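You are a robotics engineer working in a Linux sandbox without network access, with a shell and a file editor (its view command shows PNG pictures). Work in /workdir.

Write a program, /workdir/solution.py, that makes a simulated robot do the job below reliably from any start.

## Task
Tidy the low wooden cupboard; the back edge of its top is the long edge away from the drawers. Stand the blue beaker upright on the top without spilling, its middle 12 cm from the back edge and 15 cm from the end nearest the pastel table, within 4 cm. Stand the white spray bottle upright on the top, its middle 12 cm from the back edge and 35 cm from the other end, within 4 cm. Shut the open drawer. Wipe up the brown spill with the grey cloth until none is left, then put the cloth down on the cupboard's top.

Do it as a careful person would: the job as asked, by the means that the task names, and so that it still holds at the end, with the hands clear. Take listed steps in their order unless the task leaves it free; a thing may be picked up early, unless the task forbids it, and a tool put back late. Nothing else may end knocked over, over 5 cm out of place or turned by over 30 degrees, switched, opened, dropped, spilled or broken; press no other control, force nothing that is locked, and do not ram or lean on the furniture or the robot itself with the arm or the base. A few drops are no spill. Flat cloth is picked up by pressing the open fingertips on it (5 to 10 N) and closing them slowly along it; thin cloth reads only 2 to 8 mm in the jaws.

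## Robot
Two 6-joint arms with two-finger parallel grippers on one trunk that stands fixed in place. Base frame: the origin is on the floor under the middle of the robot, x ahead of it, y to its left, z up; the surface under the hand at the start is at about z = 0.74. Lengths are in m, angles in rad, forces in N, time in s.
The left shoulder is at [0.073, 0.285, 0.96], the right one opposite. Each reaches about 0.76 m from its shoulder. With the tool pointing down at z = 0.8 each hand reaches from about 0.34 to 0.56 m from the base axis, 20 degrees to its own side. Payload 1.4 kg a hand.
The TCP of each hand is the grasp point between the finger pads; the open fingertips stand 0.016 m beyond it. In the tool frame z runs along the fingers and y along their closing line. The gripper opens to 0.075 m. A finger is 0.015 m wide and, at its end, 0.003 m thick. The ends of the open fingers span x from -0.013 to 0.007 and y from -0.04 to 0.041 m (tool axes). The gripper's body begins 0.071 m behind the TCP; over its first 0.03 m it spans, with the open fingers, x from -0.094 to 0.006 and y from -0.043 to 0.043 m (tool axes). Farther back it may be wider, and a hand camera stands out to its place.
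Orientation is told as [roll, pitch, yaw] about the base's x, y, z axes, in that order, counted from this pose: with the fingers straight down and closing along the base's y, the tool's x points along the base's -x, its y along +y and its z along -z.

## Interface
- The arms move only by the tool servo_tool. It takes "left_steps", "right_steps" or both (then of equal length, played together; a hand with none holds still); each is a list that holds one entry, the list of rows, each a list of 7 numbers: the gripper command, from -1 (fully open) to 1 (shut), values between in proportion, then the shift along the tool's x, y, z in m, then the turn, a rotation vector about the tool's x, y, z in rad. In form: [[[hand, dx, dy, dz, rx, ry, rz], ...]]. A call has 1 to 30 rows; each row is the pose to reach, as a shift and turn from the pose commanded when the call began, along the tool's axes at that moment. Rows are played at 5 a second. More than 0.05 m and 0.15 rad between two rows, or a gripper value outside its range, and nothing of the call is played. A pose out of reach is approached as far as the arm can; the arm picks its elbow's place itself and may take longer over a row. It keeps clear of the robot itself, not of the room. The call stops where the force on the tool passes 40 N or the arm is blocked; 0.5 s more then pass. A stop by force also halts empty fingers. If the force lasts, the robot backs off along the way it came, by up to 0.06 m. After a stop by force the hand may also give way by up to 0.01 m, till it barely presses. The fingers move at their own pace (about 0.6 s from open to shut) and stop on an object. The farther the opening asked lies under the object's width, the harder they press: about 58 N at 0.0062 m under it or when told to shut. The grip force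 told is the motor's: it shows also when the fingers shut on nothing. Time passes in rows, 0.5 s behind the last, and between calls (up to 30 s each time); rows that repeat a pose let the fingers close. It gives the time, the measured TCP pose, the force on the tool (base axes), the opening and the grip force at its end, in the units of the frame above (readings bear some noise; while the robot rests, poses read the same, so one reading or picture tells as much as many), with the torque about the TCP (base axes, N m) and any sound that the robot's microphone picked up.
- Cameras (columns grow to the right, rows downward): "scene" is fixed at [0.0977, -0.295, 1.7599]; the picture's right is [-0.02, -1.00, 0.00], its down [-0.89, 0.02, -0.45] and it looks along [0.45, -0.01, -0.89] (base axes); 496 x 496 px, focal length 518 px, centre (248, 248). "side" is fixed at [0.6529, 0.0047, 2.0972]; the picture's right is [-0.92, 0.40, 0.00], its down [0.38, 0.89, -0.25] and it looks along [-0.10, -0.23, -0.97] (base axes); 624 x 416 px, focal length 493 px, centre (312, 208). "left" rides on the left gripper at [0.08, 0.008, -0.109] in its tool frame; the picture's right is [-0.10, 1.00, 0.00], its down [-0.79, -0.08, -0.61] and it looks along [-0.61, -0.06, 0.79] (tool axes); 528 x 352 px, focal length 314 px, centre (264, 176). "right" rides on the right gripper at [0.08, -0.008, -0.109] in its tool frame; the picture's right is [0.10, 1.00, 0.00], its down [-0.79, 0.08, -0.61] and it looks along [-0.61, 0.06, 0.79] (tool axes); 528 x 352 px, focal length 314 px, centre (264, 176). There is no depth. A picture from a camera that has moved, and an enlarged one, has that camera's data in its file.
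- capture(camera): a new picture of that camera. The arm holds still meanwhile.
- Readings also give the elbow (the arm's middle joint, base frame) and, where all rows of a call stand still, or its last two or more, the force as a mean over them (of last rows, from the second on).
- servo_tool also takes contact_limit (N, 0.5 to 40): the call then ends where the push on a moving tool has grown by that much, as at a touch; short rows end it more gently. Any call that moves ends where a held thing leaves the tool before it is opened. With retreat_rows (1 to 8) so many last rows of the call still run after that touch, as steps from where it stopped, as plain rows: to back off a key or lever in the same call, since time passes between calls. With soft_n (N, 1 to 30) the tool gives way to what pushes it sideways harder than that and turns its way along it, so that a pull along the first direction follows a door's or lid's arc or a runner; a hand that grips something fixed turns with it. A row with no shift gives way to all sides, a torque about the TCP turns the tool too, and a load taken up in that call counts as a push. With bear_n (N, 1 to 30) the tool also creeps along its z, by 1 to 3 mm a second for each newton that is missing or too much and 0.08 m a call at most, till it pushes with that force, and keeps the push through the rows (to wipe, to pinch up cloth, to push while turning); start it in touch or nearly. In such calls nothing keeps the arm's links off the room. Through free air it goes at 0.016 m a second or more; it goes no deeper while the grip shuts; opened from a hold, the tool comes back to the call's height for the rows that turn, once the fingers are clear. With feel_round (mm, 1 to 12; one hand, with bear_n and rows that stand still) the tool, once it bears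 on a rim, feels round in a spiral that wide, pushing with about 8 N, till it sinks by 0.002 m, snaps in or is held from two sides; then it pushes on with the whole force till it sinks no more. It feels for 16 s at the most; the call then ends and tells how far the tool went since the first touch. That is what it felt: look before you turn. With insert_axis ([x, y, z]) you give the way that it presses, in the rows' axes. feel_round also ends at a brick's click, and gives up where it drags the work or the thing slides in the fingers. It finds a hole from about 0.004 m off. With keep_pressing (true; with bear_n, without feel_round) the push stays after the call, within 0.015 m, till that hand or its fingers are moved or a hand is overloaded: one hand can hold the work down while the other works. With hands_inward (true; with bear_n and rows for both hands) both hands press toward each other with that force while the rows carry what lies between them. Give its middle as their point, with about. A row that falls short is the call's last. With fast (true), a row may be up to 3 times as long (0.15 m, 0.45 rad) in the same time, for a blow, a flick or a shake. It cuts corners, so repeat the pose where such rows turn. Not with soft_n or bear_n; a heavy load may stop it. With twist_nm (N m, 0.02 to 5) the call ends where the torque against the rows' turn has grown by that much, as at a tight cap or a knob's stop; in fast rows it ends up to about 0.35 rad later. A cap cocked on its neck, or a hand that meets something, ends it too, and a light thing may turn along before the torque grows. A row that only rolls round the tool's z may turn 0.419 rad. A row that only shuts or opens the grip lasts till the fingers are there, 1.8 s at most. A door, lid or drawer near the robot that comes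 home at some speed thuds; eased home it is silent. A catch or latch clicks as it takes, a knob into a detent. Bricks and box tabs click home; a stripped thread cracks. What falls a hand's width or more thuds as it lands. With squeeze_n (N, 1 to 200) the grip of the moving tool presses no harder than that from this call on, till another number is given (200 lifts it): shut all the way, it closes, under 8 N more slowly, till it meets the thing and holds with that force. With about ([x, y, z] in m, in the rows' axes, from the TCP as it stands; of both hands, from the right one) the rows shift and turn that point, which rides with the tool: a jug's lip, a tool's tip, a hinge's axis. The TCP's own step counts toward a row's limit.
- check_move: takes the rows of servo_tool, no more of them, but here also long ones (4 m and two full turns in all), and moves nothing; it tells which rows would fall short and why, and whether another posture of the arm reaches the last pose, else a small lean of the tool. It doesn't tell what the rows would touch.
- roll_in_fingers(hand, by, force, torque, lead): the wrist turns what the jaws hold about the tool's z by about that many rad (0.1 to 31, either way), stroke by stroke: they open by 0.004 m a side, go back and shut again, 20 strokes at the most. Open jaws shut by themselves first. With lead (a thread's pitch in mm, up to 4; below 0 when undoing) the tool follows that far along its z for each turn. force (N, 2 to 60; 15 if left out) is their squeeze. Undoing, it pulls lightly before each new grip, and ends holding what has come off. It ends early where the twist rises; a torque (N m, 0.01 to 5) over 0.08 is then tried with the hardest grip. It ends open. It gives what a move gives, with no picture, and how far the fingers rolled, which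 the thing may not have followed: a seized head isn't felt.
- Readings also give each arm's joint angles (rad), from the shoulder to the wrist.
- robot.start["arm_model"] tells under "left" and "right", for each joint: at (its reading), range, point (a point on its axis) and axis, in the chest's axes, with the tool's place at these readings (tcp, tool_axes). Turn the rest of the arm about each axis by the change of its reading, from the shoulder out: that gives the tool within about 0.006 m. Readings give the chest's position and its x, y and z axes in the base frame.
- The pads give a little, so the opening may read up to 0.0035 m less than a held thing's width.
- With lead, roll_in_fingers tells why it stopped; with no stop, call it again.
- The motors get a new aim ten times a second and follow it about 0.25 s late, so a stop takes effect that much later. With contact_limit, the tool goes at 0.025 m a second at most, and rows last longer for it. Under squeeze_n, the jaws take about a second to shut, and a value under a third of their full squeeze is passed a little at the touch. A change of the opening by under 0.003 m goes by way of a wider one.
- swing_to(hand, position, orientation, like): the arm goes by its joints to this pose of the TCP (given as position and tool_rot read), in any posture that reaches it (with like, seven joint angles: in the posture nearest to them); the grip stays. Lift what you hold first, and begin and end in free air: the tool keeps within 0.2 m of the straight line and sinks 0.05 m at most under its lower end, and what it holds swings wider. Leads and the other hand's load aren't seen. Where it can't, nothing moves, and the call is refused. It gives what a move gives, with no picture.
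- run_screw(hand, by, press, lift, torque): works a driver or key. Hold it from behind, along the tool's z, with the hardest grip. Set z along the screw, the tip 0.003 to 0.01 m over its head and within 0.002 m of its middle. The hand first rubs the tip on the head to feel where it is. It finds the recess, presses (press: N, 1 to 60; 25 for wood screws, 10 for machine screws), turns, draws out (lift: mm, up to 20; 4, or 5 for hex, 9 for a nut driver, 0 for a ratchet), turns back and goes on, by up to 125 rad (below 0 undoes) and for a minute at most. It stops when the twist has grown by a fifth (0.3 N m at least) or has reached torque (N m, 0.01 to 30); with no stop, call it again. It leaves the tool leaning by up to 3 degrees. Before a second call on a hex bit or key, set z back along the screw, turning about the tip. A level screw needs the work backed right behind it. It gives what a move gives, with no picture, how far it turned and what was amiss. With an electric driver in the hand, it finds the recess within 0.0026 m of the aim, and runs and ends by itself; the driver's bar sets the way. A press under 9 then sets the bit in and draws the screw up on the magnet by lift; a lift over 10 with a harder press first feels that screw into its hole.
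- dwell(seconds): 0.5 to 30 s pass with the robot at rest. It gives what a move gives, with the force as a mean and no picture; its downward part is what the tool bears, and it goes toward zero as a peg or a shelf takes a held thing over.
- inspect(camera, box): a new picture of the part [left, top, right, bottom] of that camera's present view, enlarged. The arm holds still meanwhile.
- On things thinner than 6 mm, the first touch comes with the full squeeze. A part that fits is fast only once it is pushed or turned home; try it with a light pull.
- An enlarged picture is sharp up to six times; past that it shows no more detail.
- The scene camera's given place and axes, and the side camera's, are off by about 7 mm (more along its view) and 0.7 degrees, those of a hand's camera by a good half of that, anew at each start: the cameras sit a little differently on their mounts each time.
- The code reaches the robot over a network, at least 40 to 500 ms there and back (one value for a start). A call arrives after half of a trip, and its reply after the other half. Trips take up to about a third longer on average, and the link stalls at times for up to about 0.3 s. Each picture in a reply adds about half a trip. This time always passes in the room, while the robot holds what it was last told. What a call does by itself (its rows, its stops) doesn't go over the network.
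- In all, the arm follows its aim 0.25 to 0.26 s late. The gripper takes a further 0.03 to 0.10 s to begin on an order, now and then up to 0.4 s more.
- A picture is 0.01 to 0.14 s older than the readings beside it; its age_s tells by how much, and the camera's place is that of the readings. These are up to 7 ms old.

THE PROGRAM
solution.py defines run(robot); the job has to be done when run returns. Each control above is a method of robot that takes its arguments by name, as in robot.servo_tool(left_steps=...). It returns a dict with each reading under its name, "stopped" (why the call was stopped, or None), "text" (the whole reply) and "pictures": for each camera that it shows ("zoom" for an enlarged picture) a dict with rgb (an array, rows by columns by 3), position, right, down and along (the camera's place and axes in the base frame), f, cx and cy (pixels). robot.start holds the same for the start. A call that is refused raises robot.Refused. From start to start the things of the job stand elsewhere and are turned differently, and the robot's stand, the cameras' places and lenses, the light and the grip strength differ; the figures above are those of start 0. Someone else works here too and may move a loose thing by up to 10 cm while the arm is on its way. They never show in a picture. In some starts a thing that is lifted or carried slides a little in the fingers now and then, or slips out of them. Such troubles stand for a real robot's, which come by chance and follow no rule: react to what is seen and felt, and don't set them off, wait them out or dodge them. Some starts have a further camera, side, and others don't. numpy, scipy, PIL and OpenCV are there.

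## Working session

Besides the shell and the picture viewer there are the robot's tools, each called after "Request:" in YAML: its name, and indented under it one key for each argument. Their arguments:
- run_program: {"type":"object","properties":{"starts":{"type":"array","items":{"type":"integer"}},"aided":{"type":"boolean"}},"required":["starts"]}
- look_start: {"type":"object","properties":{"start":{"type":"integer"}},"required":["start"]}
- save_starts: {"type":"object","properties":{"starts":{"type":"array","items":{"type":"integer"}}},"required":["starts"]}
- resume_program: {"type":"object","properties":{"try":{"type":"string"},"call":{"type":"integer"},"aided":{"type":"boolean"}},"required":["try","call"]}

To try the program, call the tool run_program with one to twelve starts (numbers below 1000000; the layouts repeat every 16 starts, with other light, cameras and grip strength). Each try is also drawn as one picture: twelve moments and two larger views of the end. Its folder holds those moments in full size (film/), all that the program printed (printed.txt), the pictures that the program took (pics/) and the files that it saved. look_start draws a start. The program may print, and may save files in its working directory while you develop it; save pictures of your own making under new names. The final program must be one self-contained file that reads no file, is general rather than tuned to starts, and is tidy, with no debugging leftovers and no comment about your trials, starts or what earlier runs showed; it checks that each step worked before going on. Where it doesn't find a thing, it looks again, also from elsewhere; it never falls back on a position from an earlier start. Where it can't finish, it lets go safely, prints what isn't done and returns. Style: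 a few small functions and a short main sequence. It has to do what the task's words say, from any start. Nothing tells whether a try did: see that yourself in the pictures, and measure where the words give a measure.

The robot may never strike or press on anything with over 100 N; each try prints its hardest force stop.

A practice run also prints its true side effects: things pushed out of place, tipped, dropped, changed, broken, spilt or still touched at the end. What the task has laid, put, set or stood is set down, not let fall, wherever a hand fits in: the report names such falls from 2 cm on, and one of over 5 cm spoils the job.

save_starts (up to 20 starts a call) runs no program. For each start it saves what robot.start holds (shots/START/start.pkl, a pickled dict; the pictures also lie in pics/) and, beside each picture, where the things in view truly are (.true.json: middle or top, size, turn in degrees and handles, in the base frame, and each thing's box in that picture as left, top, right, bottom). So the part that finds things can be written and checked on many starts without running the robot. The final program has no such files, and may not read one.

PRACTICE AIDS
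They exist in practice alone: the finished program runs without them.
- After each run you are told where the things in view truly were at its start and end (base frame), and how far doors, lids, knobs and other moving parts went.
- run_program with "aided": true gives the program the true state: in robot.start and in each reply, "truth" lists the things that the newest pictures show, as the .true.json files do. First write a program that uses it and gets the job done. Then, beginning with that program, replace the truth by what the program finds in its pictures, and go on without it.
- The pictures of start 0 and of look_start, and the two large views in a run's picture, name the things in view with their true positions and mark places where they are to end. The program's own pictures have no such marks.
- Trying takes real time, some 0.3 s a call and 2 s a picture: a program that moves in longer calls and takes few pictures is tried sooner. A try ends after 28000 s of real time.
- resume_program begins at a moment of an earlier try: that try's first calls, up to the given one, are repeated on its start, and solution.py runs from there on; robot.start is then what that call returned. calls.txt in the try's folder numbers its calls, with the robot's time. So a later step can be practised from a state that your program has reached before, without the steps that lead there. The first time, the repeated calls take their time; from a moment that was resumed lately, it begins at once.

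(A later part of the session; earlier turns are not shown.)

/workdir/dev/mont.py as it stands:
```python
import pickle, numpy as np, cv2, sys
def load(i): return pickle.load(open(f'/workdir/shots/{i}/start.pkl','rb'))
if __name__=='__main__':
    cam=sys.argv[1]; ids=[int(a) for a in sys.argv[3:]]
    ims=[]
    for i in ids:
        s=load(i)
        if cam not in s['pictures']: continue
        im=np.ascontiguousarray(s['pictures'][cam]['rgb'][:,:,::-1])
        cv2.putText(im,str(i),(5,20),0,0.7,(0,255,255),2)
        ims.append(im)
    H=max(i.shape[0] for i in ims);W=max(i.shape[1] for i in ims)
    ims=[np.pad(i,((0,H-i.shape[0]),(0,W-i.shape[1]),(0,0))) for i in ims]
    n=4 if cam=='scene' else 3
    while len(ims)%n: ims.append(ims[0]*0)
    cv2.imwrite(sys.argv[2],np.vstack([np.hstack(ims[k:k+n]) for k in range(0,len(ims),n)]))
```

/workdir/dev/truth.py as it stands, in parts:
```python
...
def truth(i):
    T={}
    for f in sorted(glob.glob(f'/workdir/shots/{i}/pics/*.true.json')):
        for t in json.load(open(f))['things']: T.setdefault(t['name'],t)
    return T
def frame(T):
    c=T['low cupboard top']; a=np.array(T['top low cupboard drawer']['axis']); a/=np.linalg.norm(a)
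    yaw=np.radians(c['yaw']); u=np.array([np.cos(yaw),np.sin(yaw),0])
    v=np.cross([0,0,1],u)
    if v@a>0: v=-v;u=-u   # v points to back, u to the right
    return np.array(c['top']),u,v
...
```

View /workdir/dev/m3.png

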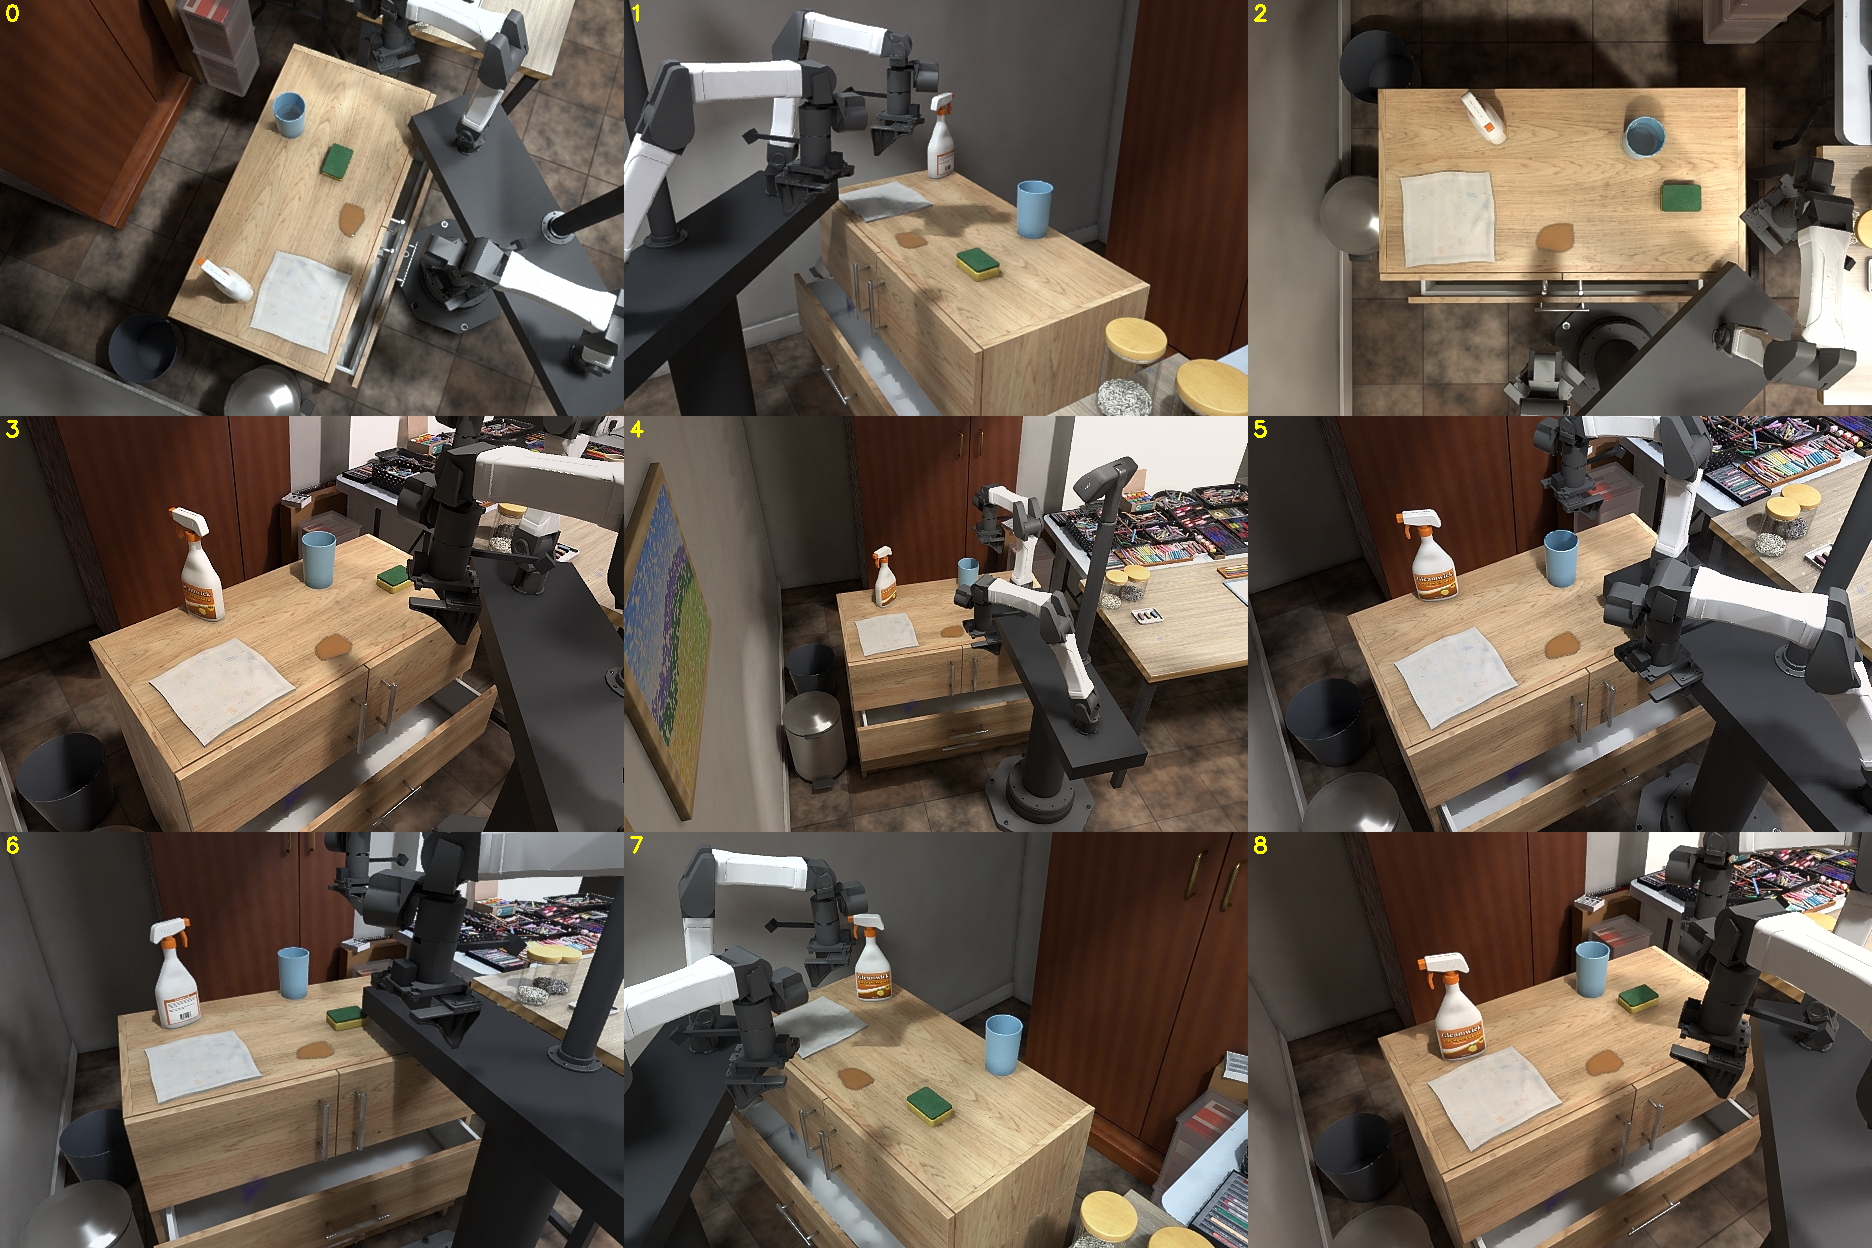

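```bash
cd /workdir; cat > solution.py <<'E'
import time, numpy as np, pickle
def run(robot):
    print([a for a in dir(robot) if not a.startswith('__')])
    s=robot.start
    print(s.keys())
    print(s.get('truth'))
    t=time.time()
    r=robot.servo_tool(right_steps=[[[-1,0,0,-0.02,0,0,0],[-1,0,0,-0.04,0,0,0]]])
    print(time.time()-t, r['text'], r.keys(), list(r['pictures']))
    r=robot.check_move(right_steps=[[[-1,0,0,-0.02,0,0,0],[-1,-0.5,0,-0.04,0,0,0]]])
    print(r)
    r=robot.dwell(seconds=0.5); print(r['text'])
    r=robot.capture(camera='scene'); print(r['text'], r.keys())
    T={t['name']:t for t in s['truth']}
    for cam in ('scene','side'):
      p=s['pictures'][cam]
      for n in ('cleaning spray','water beaker'):
        c=np.array(T[n]['centre'])-p['position']
        x=p['cx']+p['f']*(c@p['right'])/(c@p['along']); y=p['cy']+p['f']*(c@p['down'])/(c@p['along'])
        h=p['f']*0.17/(c@p['along'])
        t=time.time()
        r=robot.inspect(camera=cam,box=[int(x-h),int(y-h),int(x+h),int(y+h)])
        z=r['pictures']['zoom']
        print(time.time()-t,r['text'],{k:(v.shape if k=='rgb' else v) for k,v in z.items()})
    r=robot.inspect(camera='scene',box=[0,0,496,496]); print(r['pictures']['zoom']['rgb'].shape)
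    r=robot.swing_to(hand='right',position=[0.3,-0.4,1.1],orientation=[0,-0.5,0]); print(r['text'])
E
```

```text
(no output)
```

Request:
run_program:
  starts: [3]
  aided: true

```text
start 3: the program ran to its end; ended at 5 s after 10 calls; force stops 0; side effects: none; picture: runs/002_start3/film.png
truly, at the start (base frame, m): water beaker middle [0.549, -0.459, 0.805], turned -172.0 degrees; low cupboard top top [0.576, -0.293, 0.74], turned -135.0 degrees; cleaning spray middle [0.816, -0.276, 0.875], turned 155.0 degrees; top low cupboard drawer middle [0.442, -0.159, 0.355], slid to 0.1 (shut 0.0, open 0.365); dusting rag middle [0.708, -0.031, 0.743]; lid middle [0.006, -0.701, 0.877], turned -135.0 degrees; sponge middle [0.337, -0.47, 0.756]; spare rice jar middle [0.006, -0.701, 0.807], turned -135.0 degrees; rice bath jar middle [-0.049, -0.813, 0.794], turned -135.0 degrees; grimy pastel middle [-0.134, -0.672, 0.751], turned -49.0 degrees; grimy pastel middle [-0.156, -0.693, 0.751], turned -44.0 degrees; white dish middle [-0.156, -0.693, 0.747], turned -135.0 degrees
truly, at the end (base frame, m): water beaker middle [0.549, -0.459, 0.805], turned -172.0 degrees; low cupboard top top [0.576, -0.293, 0.74], turned -135.0 degrees; cleaning spray middle [0.816, -0.276, 0.875], turned 155.0 degrees; top low cupboard drawer middle [0.442, -0.159, 0.355], slid to 0.1 (shut 0.0, open 0.365); dusting rag middle [0.708, -0.031, 0.743]; sponge middle [0.337, -0.47, 0.756]
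truly, parts that move: top low cupboard drawer slides from 0 (shut) to 365 (open) mm: 100 at the start, 100 to 100 on the way, 100 at the end
 [0.1755, -0.5277, 1.0248]
right_tool_rot: [-0.012, 0.0, -0.003]
right_force: [-1.4, 1.6, -1.4]
right_mean force: [-1.55, 2.57, -1.81]
right_moment: [0.01, -0.04, 0.01]
right_finger_gap: 0.0752
right_grip_force: 0.1
right_joint angles: [-0.956, 0.026, 0.0, 1.62, 1.485, 1.578, -0.953]
right_elbow: [0.0747, -0.317, 1.2257]
chest position: [0.0001, 0.0001, 0.9598]
chest axes: [[1.0, 0.0, 0.0], [0.0, 1.0, 0.0], [0.0, 0.0, 1.0]]
taken dict_keys(['stopped', 'text', 'taken', 'truth', 'pictures'])
1.262444019317627 2.97 times; it has an f, cx and cy of its own {'position': array([0.6701, 0.0412, 1.7413]), 'right': array([-0.9583,  0.2859,  0.    ]), 'down': array([ 0.275 ,  0.9217, -0.2736]), 'along': array([-0.0782, -0.2621, -0.9619]), 'f': 1315.7, 'cx': 585.1, 'cy': 271.8, 'age_s': 0.065, 'rgb': (496, 496, 3)}
1.193840742111206 3.44 times; it has an f, cx and cy of its own {'position': array([0.6701, 0.0412, 1.7413]), 'right': array([-0.9583,  0.2859,  0.    ]), 'down': array([ 0.275 ,  0.9217, -0.2736]), 'along': array([-0.0782, -0.2621, -0.9619]), 'f': 1525.9, 'cx': 289.3, 'cy': 599.3, 'age_s': 0.085, 'rgb': (496, 496, 3)}
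1.1565124988555908 2.85 times; it has an f, cx and cy of its own {'position': array([0.4457, 0.6311, 1.4295]), 'right': array([-0.9938, -0.1111,  0.    ]), 'down': array([-0.0675,  0.6037, -0.7944]), 'along': array([ 0.0882, -0.7894, -0.6074]), 'f': 1328.0, 'cx': 639.7, 'cy': 370.4, 'age_s': 0.084, 'rgb': (416, 624, 3)}
1.2524454593658447 3.28 times; it has an f, cx and cy of its own {'position': array([0.4457, 0.6311, 1.4295]), 'right': array([-0.9938, -0.1111,  0.    ]), 'down': array([-0.0675,  0.6037, -0.7944]), 'along': array([ 0.0882, -0.7894, -0.6074]), 'f': 1526.7, 'cx': 290.7, 'cy': 416.0, 'age_s': 0.071, 'rgb': (416, 624, 3)}
(496, 496, 3)
time: 4.8
left_position: [0.273, 0.0203, 0.9872]
left_tool_rot: [-0.003, -0.007, -0.003]
left_force: [0.6, -0.9, 1.0]
left_moment: [-0.04, 0.0, -0.01]
left_finger_gap: 0.0748
left_grip_force: 0.1
left_joint angles: [0.829, 0.419, 0.0, 1.286, 1.429, 1.574, 0.826]
left_elbow: [0.1479, 0.2051, 1.1999]
right_position: [0.2998, -0.401, 1.0974]
right_tool_rot: [0.0, -0.494, 0.0]
right_force: [-1.9, -0.2, -1.6]
right_moment: [-0.06, -0.03, 0.04]
right_finger_gap: 0.0752
right_grip_force: 0.0
right_joint angles: [-0.468, -0.204, 0.0, 1.552, 1.347, 1.354, -0.419]
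right_elbow: [0.0293, -0.2842, 1.2189]
chest position: [0.0001, 0.0001, 0.9598]
chest axes: [[1.0, 0.0, 0.0], [0.0, 1.0, 0.0], [0.0, 0.0, 1.0]]
```

```bash
cd /workdir; ls -R runs/002_start3; cat runs/002_start3/calls.txt; cut -c1-900 runs/002_start3/printed.txt | head -60
```

```text
runs/002_start3:
calls.txt
film
film.png
pics
printed.txt
solution.py

runs/002_start3/film:
00_0s.png
01_0s.png
02_0s.png
03_2s.png
04_2s.png
05_2s.png
06_2s.png
07_2s.png
08_2s.png
09_5s.png
10_5s.png
11_5s.png

runs/002_start3/pics:
000_left.json
000_left.png
000_right.json
000_right.png
000_scene.json
000_scene.png
000_side.json
000_side.png
004_scene.json
004_scene.png
005_zoom.json
005_zoom.png
006_zoom.json
006_zoom.png
007_zoom.json
007_zoom.png
008_zoom.json
008_zoom.png
009_zoom.json
009_zoom.png
1 1.0 s servo_tool
2 1.1 s check_move
3 2.3 s dwell
4 2.4 s capture
5 2.6 s inspect
6 2.9 s inspect
7 3.0 s inspect
8 3.3 s inspect
9 3.6 s inspect
10 4.8 s swing_to
['Refused', '_answer', '_n', 'start']
dict_keys(['stopped', 'text', 'time', 'left_position', 'left_tool_rot', 'left_force', 'left_moment', 'left_finger_gap', 'left_grip_force', 'left_joint angles', 'left_elbow', 'right_position', 'right_tool_rot', 'right_force', 'right_moment', 'right_finger_gap', 'right_grip_force', 'right_joint angles', 'right_elbow', 'chest position', 'chest axes', 'truth', 'pictures', 'arm_model'])
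[{'name': 'water beaker', 'centre': [0.549, -0.459, 0.805], 'size': [0.09, 0.088, 0.13], 'yaw': -172.0, 'tilt': 0, 'foot_top_z': [0.74, 0.87]}, {'name': 'low cupboard top', 'top': [0.576, -0.293, 0.74], 'size': [0.89, 0.44], 'yaw': -135.0}, {'name': 'cleaning spray', 'centre': [0.816, -0.276, 0.875], 'size': [0.111, 0.058, 0.27], 'yaw': 155.0, 'tilt': 0, 'foot_top_z': [0.74, 1.01]}, {'name': 'top low cupboard drawer', 'centre': [0.442, -0.159, 0.355], 'handles': [[0.305, -0.023, 0.38]], 'moves': 'slides', 'axis': [-0.71, 0.71, 0.0], 'now': 0.1, 'shut_open': [0.0, 0.365]}, {'name': 'dusting rag', 'centre': [0.708, -0.031, 0.743], 'corners': [[0.716, -0.182, 0.743], [0.86, -0.019, 0.744], [0.696, 0.128, 0.743], [0.552, -0.036, 0.743]], 'top_z': 0.745}, {'name': 'lid', 'centre': [0.006, -0.701, 0.877], 'size': [0.09, 0.09, 0.025], 'yaw': -135.0, 'tilt': 0, 'foot_top_z': [0.864, 0.89]}, {'na
1.3746583461761475 time: 1.0
left_position: [0.2729, 0.0202, 0.9871]
left_tool_rot: [-0.002, -0.007, -0.003]
left_force: [-0.1, -0.2, -0.4]
left_moment: [0.04, -0.03, -0.02]
left_finger_gap: 0.0748
left_grip_force: 0.1
left_joint angles: [0.829, 0.419, 0.0, 1.286, 1.429, 1.574, 0.826]
left_elbow: [0.1479, 0.2051, 1.1999]
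right_position: [0.1755, -0.5276, 1.0248]
right_tool_rot: [-0.012, 0.0, -0.003]
right_force: [-1.0, 3.3, -2.3]
right_moment: [-0.02, -0.02, -0.01]
right_finger_gap: 0.0752
right_grip_force: 0.1
right_joint angles: [-0.956, 0.026, 0.0, 1.621, 1.485, 1.578, -0.953]
right_elbow: [0.0747, -0.317, 1.2257]
right joints allow a turn about the tool's z of: [3.142, -1.047]
chest position: [0.0001, 0.0001, 0.9598]
chest axes: [[1.0, 0.0, 0.0], [0.0, 1.0, 0.0], [0.0, 0.0, 1.0]] dict_keys(['stopped', 'text', 'time', 'left_position', 'left_tool_rot', 'left_force', 'left_moment', 'left_finger_gap', 'left_grip_force', 'left_joint angles', 'left_elbow', 'right_position', 'right_tool_rot', 'right_force', 'right_moment', 'right_finger_gap', 'right_grip_force', 'right_joint angles', 'right_elbow', "right joints allow a turn about the tool's z of", 'chest position', 'chest axes', 'truth', 'pictures']) []
{'stopped': None, 'text': 'right hand would fall short: row 1, 2 (row 1: joint 4 at its end (1 is at the shoulder); short by 0.01 m and 0.0 rad; no clear posture reaches the last pose from here)', 'right hand would fall short': 'row 1, 2 (row 1: joint 4 at its end (1 is at the shoulder); short by 0.01 m and 0.0 rad; no clear posture reaches the last pose from here)', 'truth': [{'name': 'water beaker', 'centre': [0.549, -0.459, 0.805], 'size': [0.09, 0.088, 0.13], 'yaw': -172.0, 'tilt': 0, 'foot_top_z': [0.74, 0.87]}, {'name': 'low cupboard top', 'top': [0.576, -0.293, 0.74], 'size': [0.89, 0.44], 'yaw': -135.0}, {'name': 'cleaning spray', 'centre': [0.816, -0.276, 0.875], 'size': [0.111, 0.058, 0.27], 'yaw': 155.0, 'tilt': 0, 'foot_top_z': [0.74, 1.01]}, {'name': 'top low cupboard drawer', 'centre': [0.442, -0.159, 0.355], 'handles': [[0.305, -0.023, 0.38]], 'moves': 'slides', 'axis': [-
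time: 2.3
left_position: [0.2729, 0.0202, 0.9871]
left_tool_rot: [-0.002, -0.007, -0.003]
left_force: [0.2, -0.3, 0.0]
left_mean force: [0.14, -0.04, -0.18]
left_moment: [0.0, 0.02, 0.01]
left_finger_gap: 0.0748
left_grip_force: 0.2
left_joint angles: [0.829, 0.419, 0.0, 1.286, 1.429, 1.574, 0.826]
left_elbow: [0.1479, 0.2051, 1.1999]
right_position: [0.1755, -0.5277, 1.0248]
right_tool_rot: [-0.012, 0.0, -0.003]
right_force: [-1.4, 1.6, -1.4]
right_mean force: [-1.55, 2.57, -1.81]
right_moment: [0.01, -0.04, 0.01]
right_finger_gap: 0.0752
right_grip_force: 0.1
right_joint angles: [-0.956, 0.026, 0.0, 1.62, 1.485, 1.578, -0.953]
right_elbow: [0.0747, -0.317, 1.2257]
chest position: [0.0001, 0.0001, 0.9598]
chest axes: [[1.0, 0.0, 0.0], [0.0, 1.0, 0.0], [0.0, 0.0, 1.0]]
taken dict_keys(['stopped', 'text', 'taken', 'truth', 'pictures'])
1.262444019317627 2.97 times; it has an f, cx and cy of its own {'position': array([0.6701, 0.0412, 1.7413]), 'right': array([-0.9583,  0.2859,  0.    ]), 'down': array([ 0.275 ,  0.9217, -0.2736]), 'along': array([-0.0782, -0.2621, -0.9619]), 'f': 1315.7, 'cx': 585.1, 'cy': 271.8, 'age_s': 0.065, 'rgb': (496, 496, 3)}
1.193840742111206 3.44 times; it has an f, cx and cy of its own {'position': array([0.6701, 0.0412, 1.7413]), 'right': array([-0.9583,  0.2859,  0.    ]), 'down': array([ 0.275 ,  0.9217, -0.2736]), 'along': array([-0.0782, -0.2621, -0.9619]), 'f': 1525.9, 'cx': 289.3, 'cy': 599.3, 'age_s': 0.085, 'rgb': (496, 496, 3)}
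1.1565124988555908 2.85 times; it has an f, cx and cy of its own {'position': array([0.4457, 0.6311, 1.4295]), 'right': array([-0.9938, -0.1111,  0.    ]), 'down': array([-0.0675,  0.6037, -0.7944]), 'along': array([ 0.0882, -0.7894, -0.6074]), 'f': 1328.0, 'cx': 639.7, 'cy': 370.4, 'age_s': 0.084, 'rgb': (416, 624, 3)}
1.2524454593658447 3.28 times; it has an f, cx and cy of its own {'position': array([0.4457, 0.6311, 1.4295]), 'right': array([-0.9938, -0.1111,  0.    ]), 'down': array([-0.0675,  0.6037, -0.7944]), 'along': array([ 0.0882, -0.7894, -0.6074]), 'f': 1526.7, 'cx': 290.7, 'cy': 416.0, 'age_s': 0.071, 'rgb': (416, 624, 3)}
(496, 496, 3)
time: 4.8
left_position: [0.273, 0.0203, 0.9872]
left_tool_rot: [-0.003, -0.007, -0.003]
left_force: [0.6, -0.9, 1.0]
left_moment: [-0.04, 0.0, -0.01]
left_finger_gap: 0.0748
left_grip_force: 0.1
left_joint angles: [0.829, 0.419, 0.0, 1.286, 1.429, 1.574, 0.826]
left_elbow: [0.1479, 0.2051, 1.1999]
```

View /workdir/runs/002_start3/film.png

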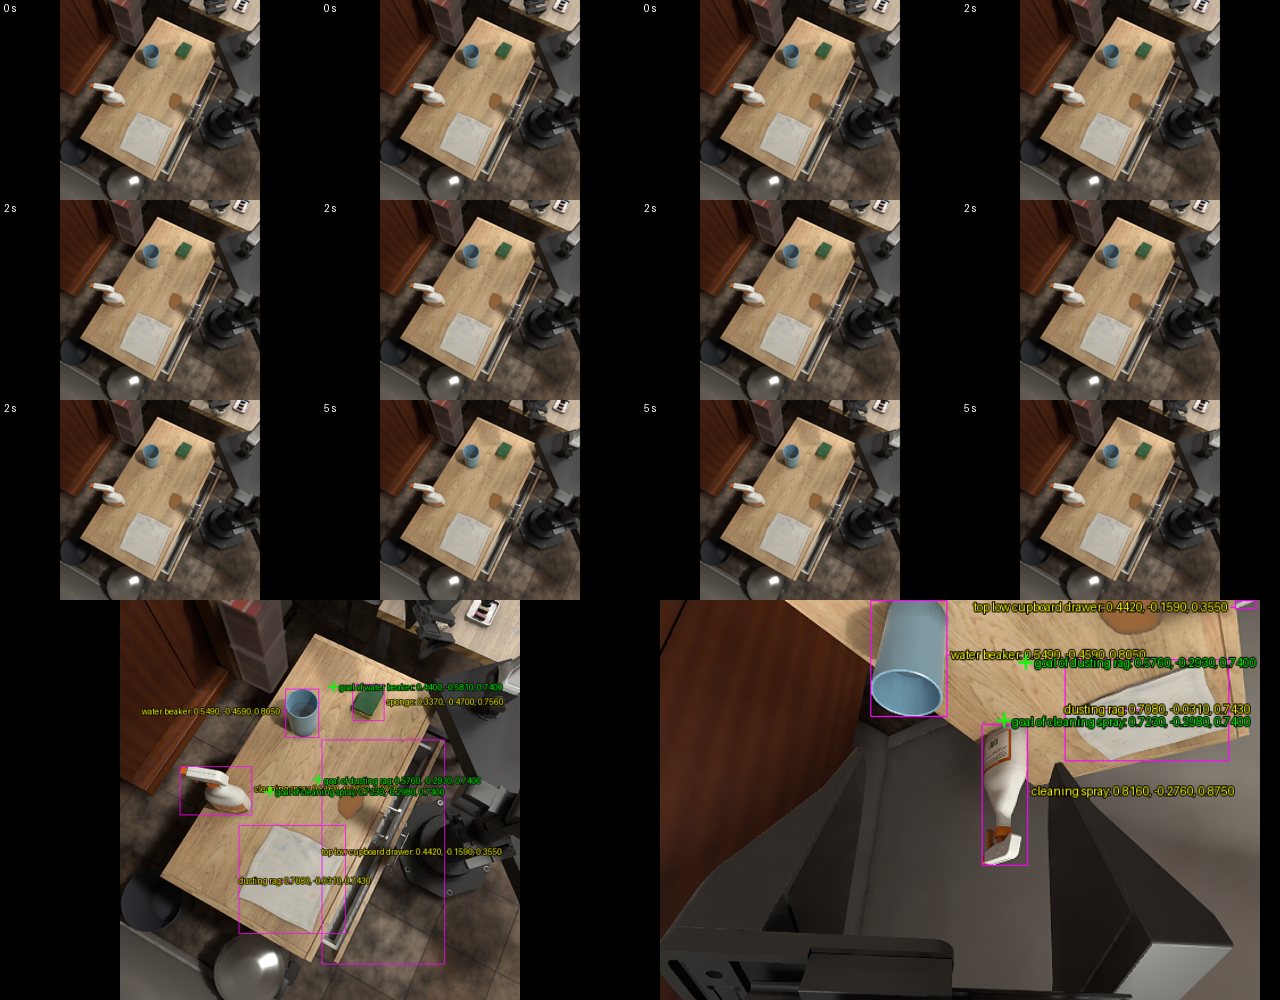

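```bash
cd /workdir; cat > dev/cat.py <<'E'
import cv2,sys,numpy as np
# usage: cat.py out ncols scale files...
out=sys.argv[1]; n=int(sys.argv[2]); sc=float(sys.argv[3])
ims=[]
for f in sys.argv[4:]:
    im=cv2.imread(f); im=cv2.resize(im,None,fx=sc,fy=sc,interpolation=cv2.INTER_AREA if sc<1 else cv2.INTER_CUBIC)
    p=f.split('/'); cv2.putText(im,(p[-3] if len(p)>2 else '')+' '+p[-1][:-4],(3,14),0,0.45,(0,255,255),1); ims.append(im)
H=max(i.shape[0] for i in ims);W=max(i.shape[1] for i in ims)
ims=[np.pad(i,((0,H-i.shape[0]),(0,W-i.shape[1]),(0,0))) for i in ims]
while len(ims)%n: ims.append(ims[0]*0)
cv2.imwrite(out,np.vstack([np.hstack(ims[k:k+n]) for k in range(0,len(ims),n)]))
E
python3 dev/cat.py dev/v.png 2 1 runs/002_start3/pics/00[5-8]_zoom.png
```

```text
(no output)
```

View /workdir/dev/v.png

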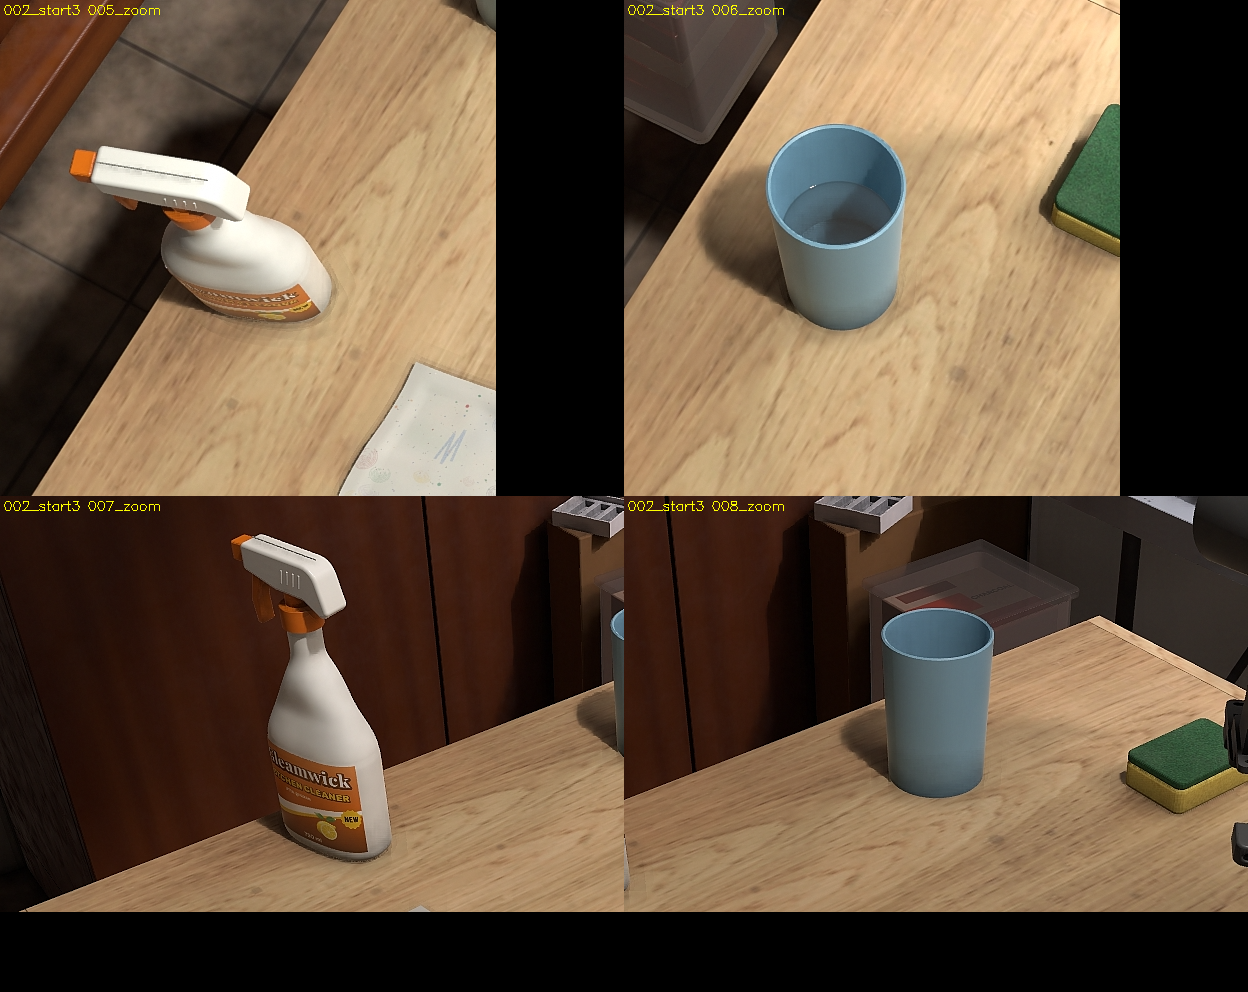

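```bash
cd /workdir; cat > dev/k1.py <<'E'
import pickle,numpy as np
np.set_printoptions(precision=4,suppress=True,linewidth=200)
from truth import *
for i in range(16):
    s=pickle.load(open(f'/workdir/shots/{i}/start.pkl','rb'))
    for h in('left','right'):
        m=s['arm_model'][h]; P=np.array(m['point']);A=np.array(m['axis']);R=np.array(m['tool_axes']);t=np.array(m['tcp'])
        W=P[5]+A[5]*((P[6]-P[5])@A[5])
        if i<4: print(i,h,P[0],np.linalg.norm(P[3]-P[1]).round(4),np.linalg.norm(P[4]-P[3]).round(4),np.linalg.norm(W-P[4]).round(4),R@(t-W), t+s['chest position']-s[h+'_position'])
    o,u,v=frame(truth(i))
    for c in('scene','side'):
        p=s['pictures'][c]; d=p['position']-o
        print('   ',i,c,p['position'],'cup',np.array([d@u,d@v]).round(2),p['f'],p['rgb'].shape,end='')
    print(s['pictures']['left']['f'],s['pictures']['left']['rgb'].shape)
E
cd dev; python3 k1.py
```

```text
0 left [ 0.06    0.3    -0.0409] 0.264 0.2523 0.0739 [0.044  0.     0.1663] [ 0.0001 -0.0002  0.0002]
0 right [ 0.06   -0.3    -0.0409] 0.2639 0.2523 0.074 [0.0439 0.     0.1663] [-0.0001 -0.0001  0.    ]
    0 scene [ 0.0977 -0.295   1.7599] cup [ 0.24 -0.34] 518.2 (496, 496, 3)    0 side [0.6529 0.0047 2.0972] cup [-0.36 -0.16] 493.3 (416, 624, 3)313.6 (352, 528, 3)
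1 left [ 0.06    0.3    -0.0409] 0.264 0.2522 0.074 [0.044  0.     0.1663] [ 0.0001  0.0001 -0.0001]
1 right [ 0.06   -0.3    -0.0409] 0.2641 0.2522 0.074 [0.044  0.     0.1663] [-0.0001  0.0001  0.0001]
    1 scene [0.4914 0.2472 1.8317] cup [ 0.12 -0.14] 451.3 (496, 496, 3)    1 side [ 0.8057 -0.9064  1.4227] cup [ 1.16 -0.74] 571.5 (416, 624, 3)313.6 (352, 528, 3)
2 left [ 0.06    0.3    -0.0409] 0.264 0.2522 0.074 [0.0439 0.     0.1663] [-0.0002  0.      0.0001]
2 right [ 0.06   -0.3    -0.0409] 0.264 0.2522 0.074 [ 0.044  -0.0001  0.1663] [-0.0001 -0.0003  0.0001]
    2 scene [ 0.045  -0.1812  1.7162] cup [ 0.3  -0.45] 451.3 (496, 496, 3)    2 side [ 0.5369 -0.2442  2.1349] cup [-0.01 -0.06] 571.5 (416, 624, 3)313.6 (352, 528, 3)
3 left [ 0.06    0.3    -0.0409] 0.264 0.2522 0.074 [0.044  0.     0.1663] [ 0.0001  0.0002 -0.0001]
3 right [ 0.06   -0.3    -0.0409] 0.264 0.2522 0.074 [ 0.044  -0.      0.1663] [ 0.0002  0.0001 -0.0003]
    3 scene [0.6701 0.0412 1.7413] cup [-0.3  -0.17] 443.0 (496, 496, 3)    3 side [0.4457 0.6311 1.4295] cup [-0.56 -0.75] 466.1 (416, 624, 3)313.6 (352, 528, 3)
    4 scene [0.5039 0.0049 1.7059] cup [-0.2  -0.52] 539.4 (496, 496, 3)    4 side [0.7838 1.3341 2.2393] cup [-0.48 -1.85] 571.5 (416, 624, 3)313.6 (352, 528, 3)
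    5 scene [ 0.4942 -0.1377  1.7436] cup [-0.19 -0.38] 546.5 (496, 496, 3)    5 side [0.7699 0.4239 1.8069] cup [-0.47 -0.94] 571.5 (416, 624, 3)313.6 (352, 528, 3)
    6 scene [ 0.5746 -0.032   1.6867] cup [-0.27 -0.48] 518.2 (496, 496, 3)    6 side [0.663  0.4422 1.3037] cup [-0.36 -0.96] 434.1 (416, 624, 3)313.6 (352, 528, 3)
    7 scene [0.3745 0.0975 1.7812] cup [ 0.15 -0.33] 484.6 (496, 496, 3)    7 side [ 0.6615 -0.7315  1.6629] cup [ 0.93 -0.71] 565.9 (416, 624, 3)313.6 (352, 528, 3)
    8 scene [ 0.3122 -0.129   1.7834] cup [ 0.02 -0.35] 469.4 (496, 496, 3)    8 side [0.4025 0.5181 1.4902] cup [-0.5  -0.75] 453.8 (416, 624, 3)313.6 (352, 528, 3)
    9 scene [ 0.2649 -0.0103  1.7666] cup [ 0.15 -0.48] 449.0 (496, 496, 3)    9 side [ 0.9636 -0.26    1.9048] cup [ 0.82 -0.17] 495.6 (416, 624, 3)313.6 (352, 528, 3)
    10 scene [ 0.1771 -0.0943  1.7865] cup [-0.01 -0.47] 359.0 (496, 496, 3)    10 side [-0.7803 -0.7662  1.4598] cup [ 1.14 -0.68] 571.5 (416, 624, 3)313.6 (352, 528, 3)
    11 scene [ 0.169  -0.0269  1.7671] cup [-0.05 -0.53] 393.4 (496, 496, 3)    11 side [0.7094 0.259  1.5958] cup [-0.63 -0.35] 408.6 (416, 624, 3)313.6 (352, 528, 3)
    12 scene [ 0.0511 -0.1704  1.7633] cup [ 0.13 -0.51] 347.0 (496, 496, 3)    12 side [-1.0532 -0.8135  1.7709] cup [ 1.37 -0.83] 571.5 (416, 624, 3)313.6 (352, 528, 3)
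    13 scene [ 0.5424 -0.0738  1.7273] cup [-0.24 -0.44] 459.1 (496, 496, 3)    13 side [0.9183 0.7998 1.9928] cup [-0.62 -1.31] 571.5 (416, 624, 3)313.6 (352, 528, 3)
    14 scene [ 0.2714 -0.1091  1.7689] cup [ 0.03 -0.41] 509.8 (496, 496, 3)    14 side [0.8681 0.7299 1.4619] cup [-0.57 -1.24] 571.5 (416, 624, 3)313.6 (352, 528, 3)
    15 scene [0.3619 0.0134 1.8388] cup [-0.06 -0.53] 466.9 (496, 496, 3)    15 side [0.8609 0.3354 1.5423] cup [-0.56 -0.85] 518.5 (416, 624, 3)313.6 (352, 528, 3)
```

Request:
save_starts:
  starts: [16,17,18,19,20,21,22,23,24,25,26,27,28,29,30,31,32,33,34,35]

```text
shots/16: start.pkl, pics/000_scene.true.json, pics/000_right.true.json, pics/000_left.true.json, pics/000_side.true.json
shots/17: start.pkl, pics/000_scene.true.json, pics/000_right.true.json, pics/000_left.true.json, pics/000_side.true.json
shots/18: start.pkl, pics/000_scene.true.json, pics/000_right.true.json, pics/000_left.true.json, pics/000_side.true.json
shots/19: start.pkl, pics/000_scene.true.json, pics/000_right.true.json, pics/000_left.true.json, pics/000_side.true.json
shots/20: start.pkl, pics/000_scene.true.json, pics/000_right.true.json, pics/000_left.true.json, pics/000_side.true.json
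shots/21: start.pkl, pics/000_scene.true.json, pics/000_right.true.json, pics/000_left.true.json, pics/000_side.true.json
shots/22: start.pkl, pics/000_scene.true.json, pics/000_right.true.json, pics/000_left.true.json, pics/000_side.true.json
shots/23: start.pkl, pics/000_scene.true.json, pics/000_right.true.json, pics/000_left.true.json, pics/000_side.true.json
shots/24: start.pkl, pics/000_scene.true.json, pics/000_right.true.json, pics/000_left.true.json, pics/000_side.true.json
shots/25: start.pkl, pics/000_scene.true.json, pics/000_right.true.json, pics/000_left.true.json, pics/000_side.true.json
shots/26: start.pkl, pics/000_scene.true.json, pics/000_right.true.json, pics/000_left.true.json, pics/000_side.true.json
shots/27: start.pkl, pics/000_scene.true.json, pics/000_right.true.json, pics/000_left.true.json, pics/000_side.true.json
shots/28: start.pkl, pics/000_scene.true.json, pics/000_right.true.json, pics/000_left.true.json, pics/000_side.true.json
shots/29: start.pkl, pics/000_scene.true.json, pics/000_right.true.json, pics/000_left.true.json, pics/000_side.true.json
shots/30: start.pkl, pics/000_scene.true.json, pics/000_right.true.json, pics/000_left.true.json, pics/000_side.true.json
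shots/31: start.pkl, pics/000_scene.true.json, pics/000_right.true.json, pics/000_left.true.json, pics/000_side.true.json
shots/32: start.pkl, pics/000_scene.true.json, pics/000_right.true.json, pics/000_left.true.json, pics/000_side.true.json
shots/33: start.pkl, pics/000_scene.true.json, pics/000_right.true.json, pics/000_left.true.json, pics/000_side.true.json
shots/34: start.pkl, pics/000_scene.true.json, pics/000_right.true.json, pics/000_left.true.json, pics/000_side.true.json
shots/35: start.pkl, pics/000_scene.true.json, pics/000_right.true.json, pics/000_left.true.json, pics/000_side.true.json
```

```bash
cd /workdir; python3 dev/mont.py scene dev/m1.png 16 17 18 19 20 21 22 23 24 25 26 27; cd dev; python3 - <<'E'
from truth import *
for i in (0,16,32,1,17,33):
    T=truth(i); s=pickle.load(open(f'/workdir/shots/{i}/start.pkl','rb'))
    print(i,T['water beaker']['centre'],T['cleaning spray']['centre'],T['low cupboard top']['top'],s['pictures']['scene']['position'],s['pictures']['scene']['f'])
E
```

```text
0 [0.464, -0.585, 0.805] [0.787, -0.207, 0.875] [0.506, -0.364, 0.74] [ 0.0977 -0.295   1.7599] 518.2
16 [0.464, -0.585, 0.805] [0.787, -0.206, 0.875] [0.506, -0.364, 0.74] [0.0473 0.0996 2.0723] 622.7
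32 [0.464, -0.585, 0.805] [0.787, -0.207, 0.875] [0.506, -0.364, 0.74] [0.1281 0.0106 1.7421] 493.7
1 [0.697, 0.473, 0.805] [0.355, 0.828, 0.875] [0.506, 0.435, 0.74] [0.4914 0.2472 1.8317] 451.3
17 [0.697, 0.473, 0.805] [0.355, 0.828, 0.875] [0.506, 0.435, 0.74] [0.4642 0.2604 1.835 ] 443.4
33 [0.697, 0.473, 0.805] [0.355, 0.828, 0.875] [0.506, 0.435, 0.74] [0.6122 0.1148 1.7967] 492.5
```

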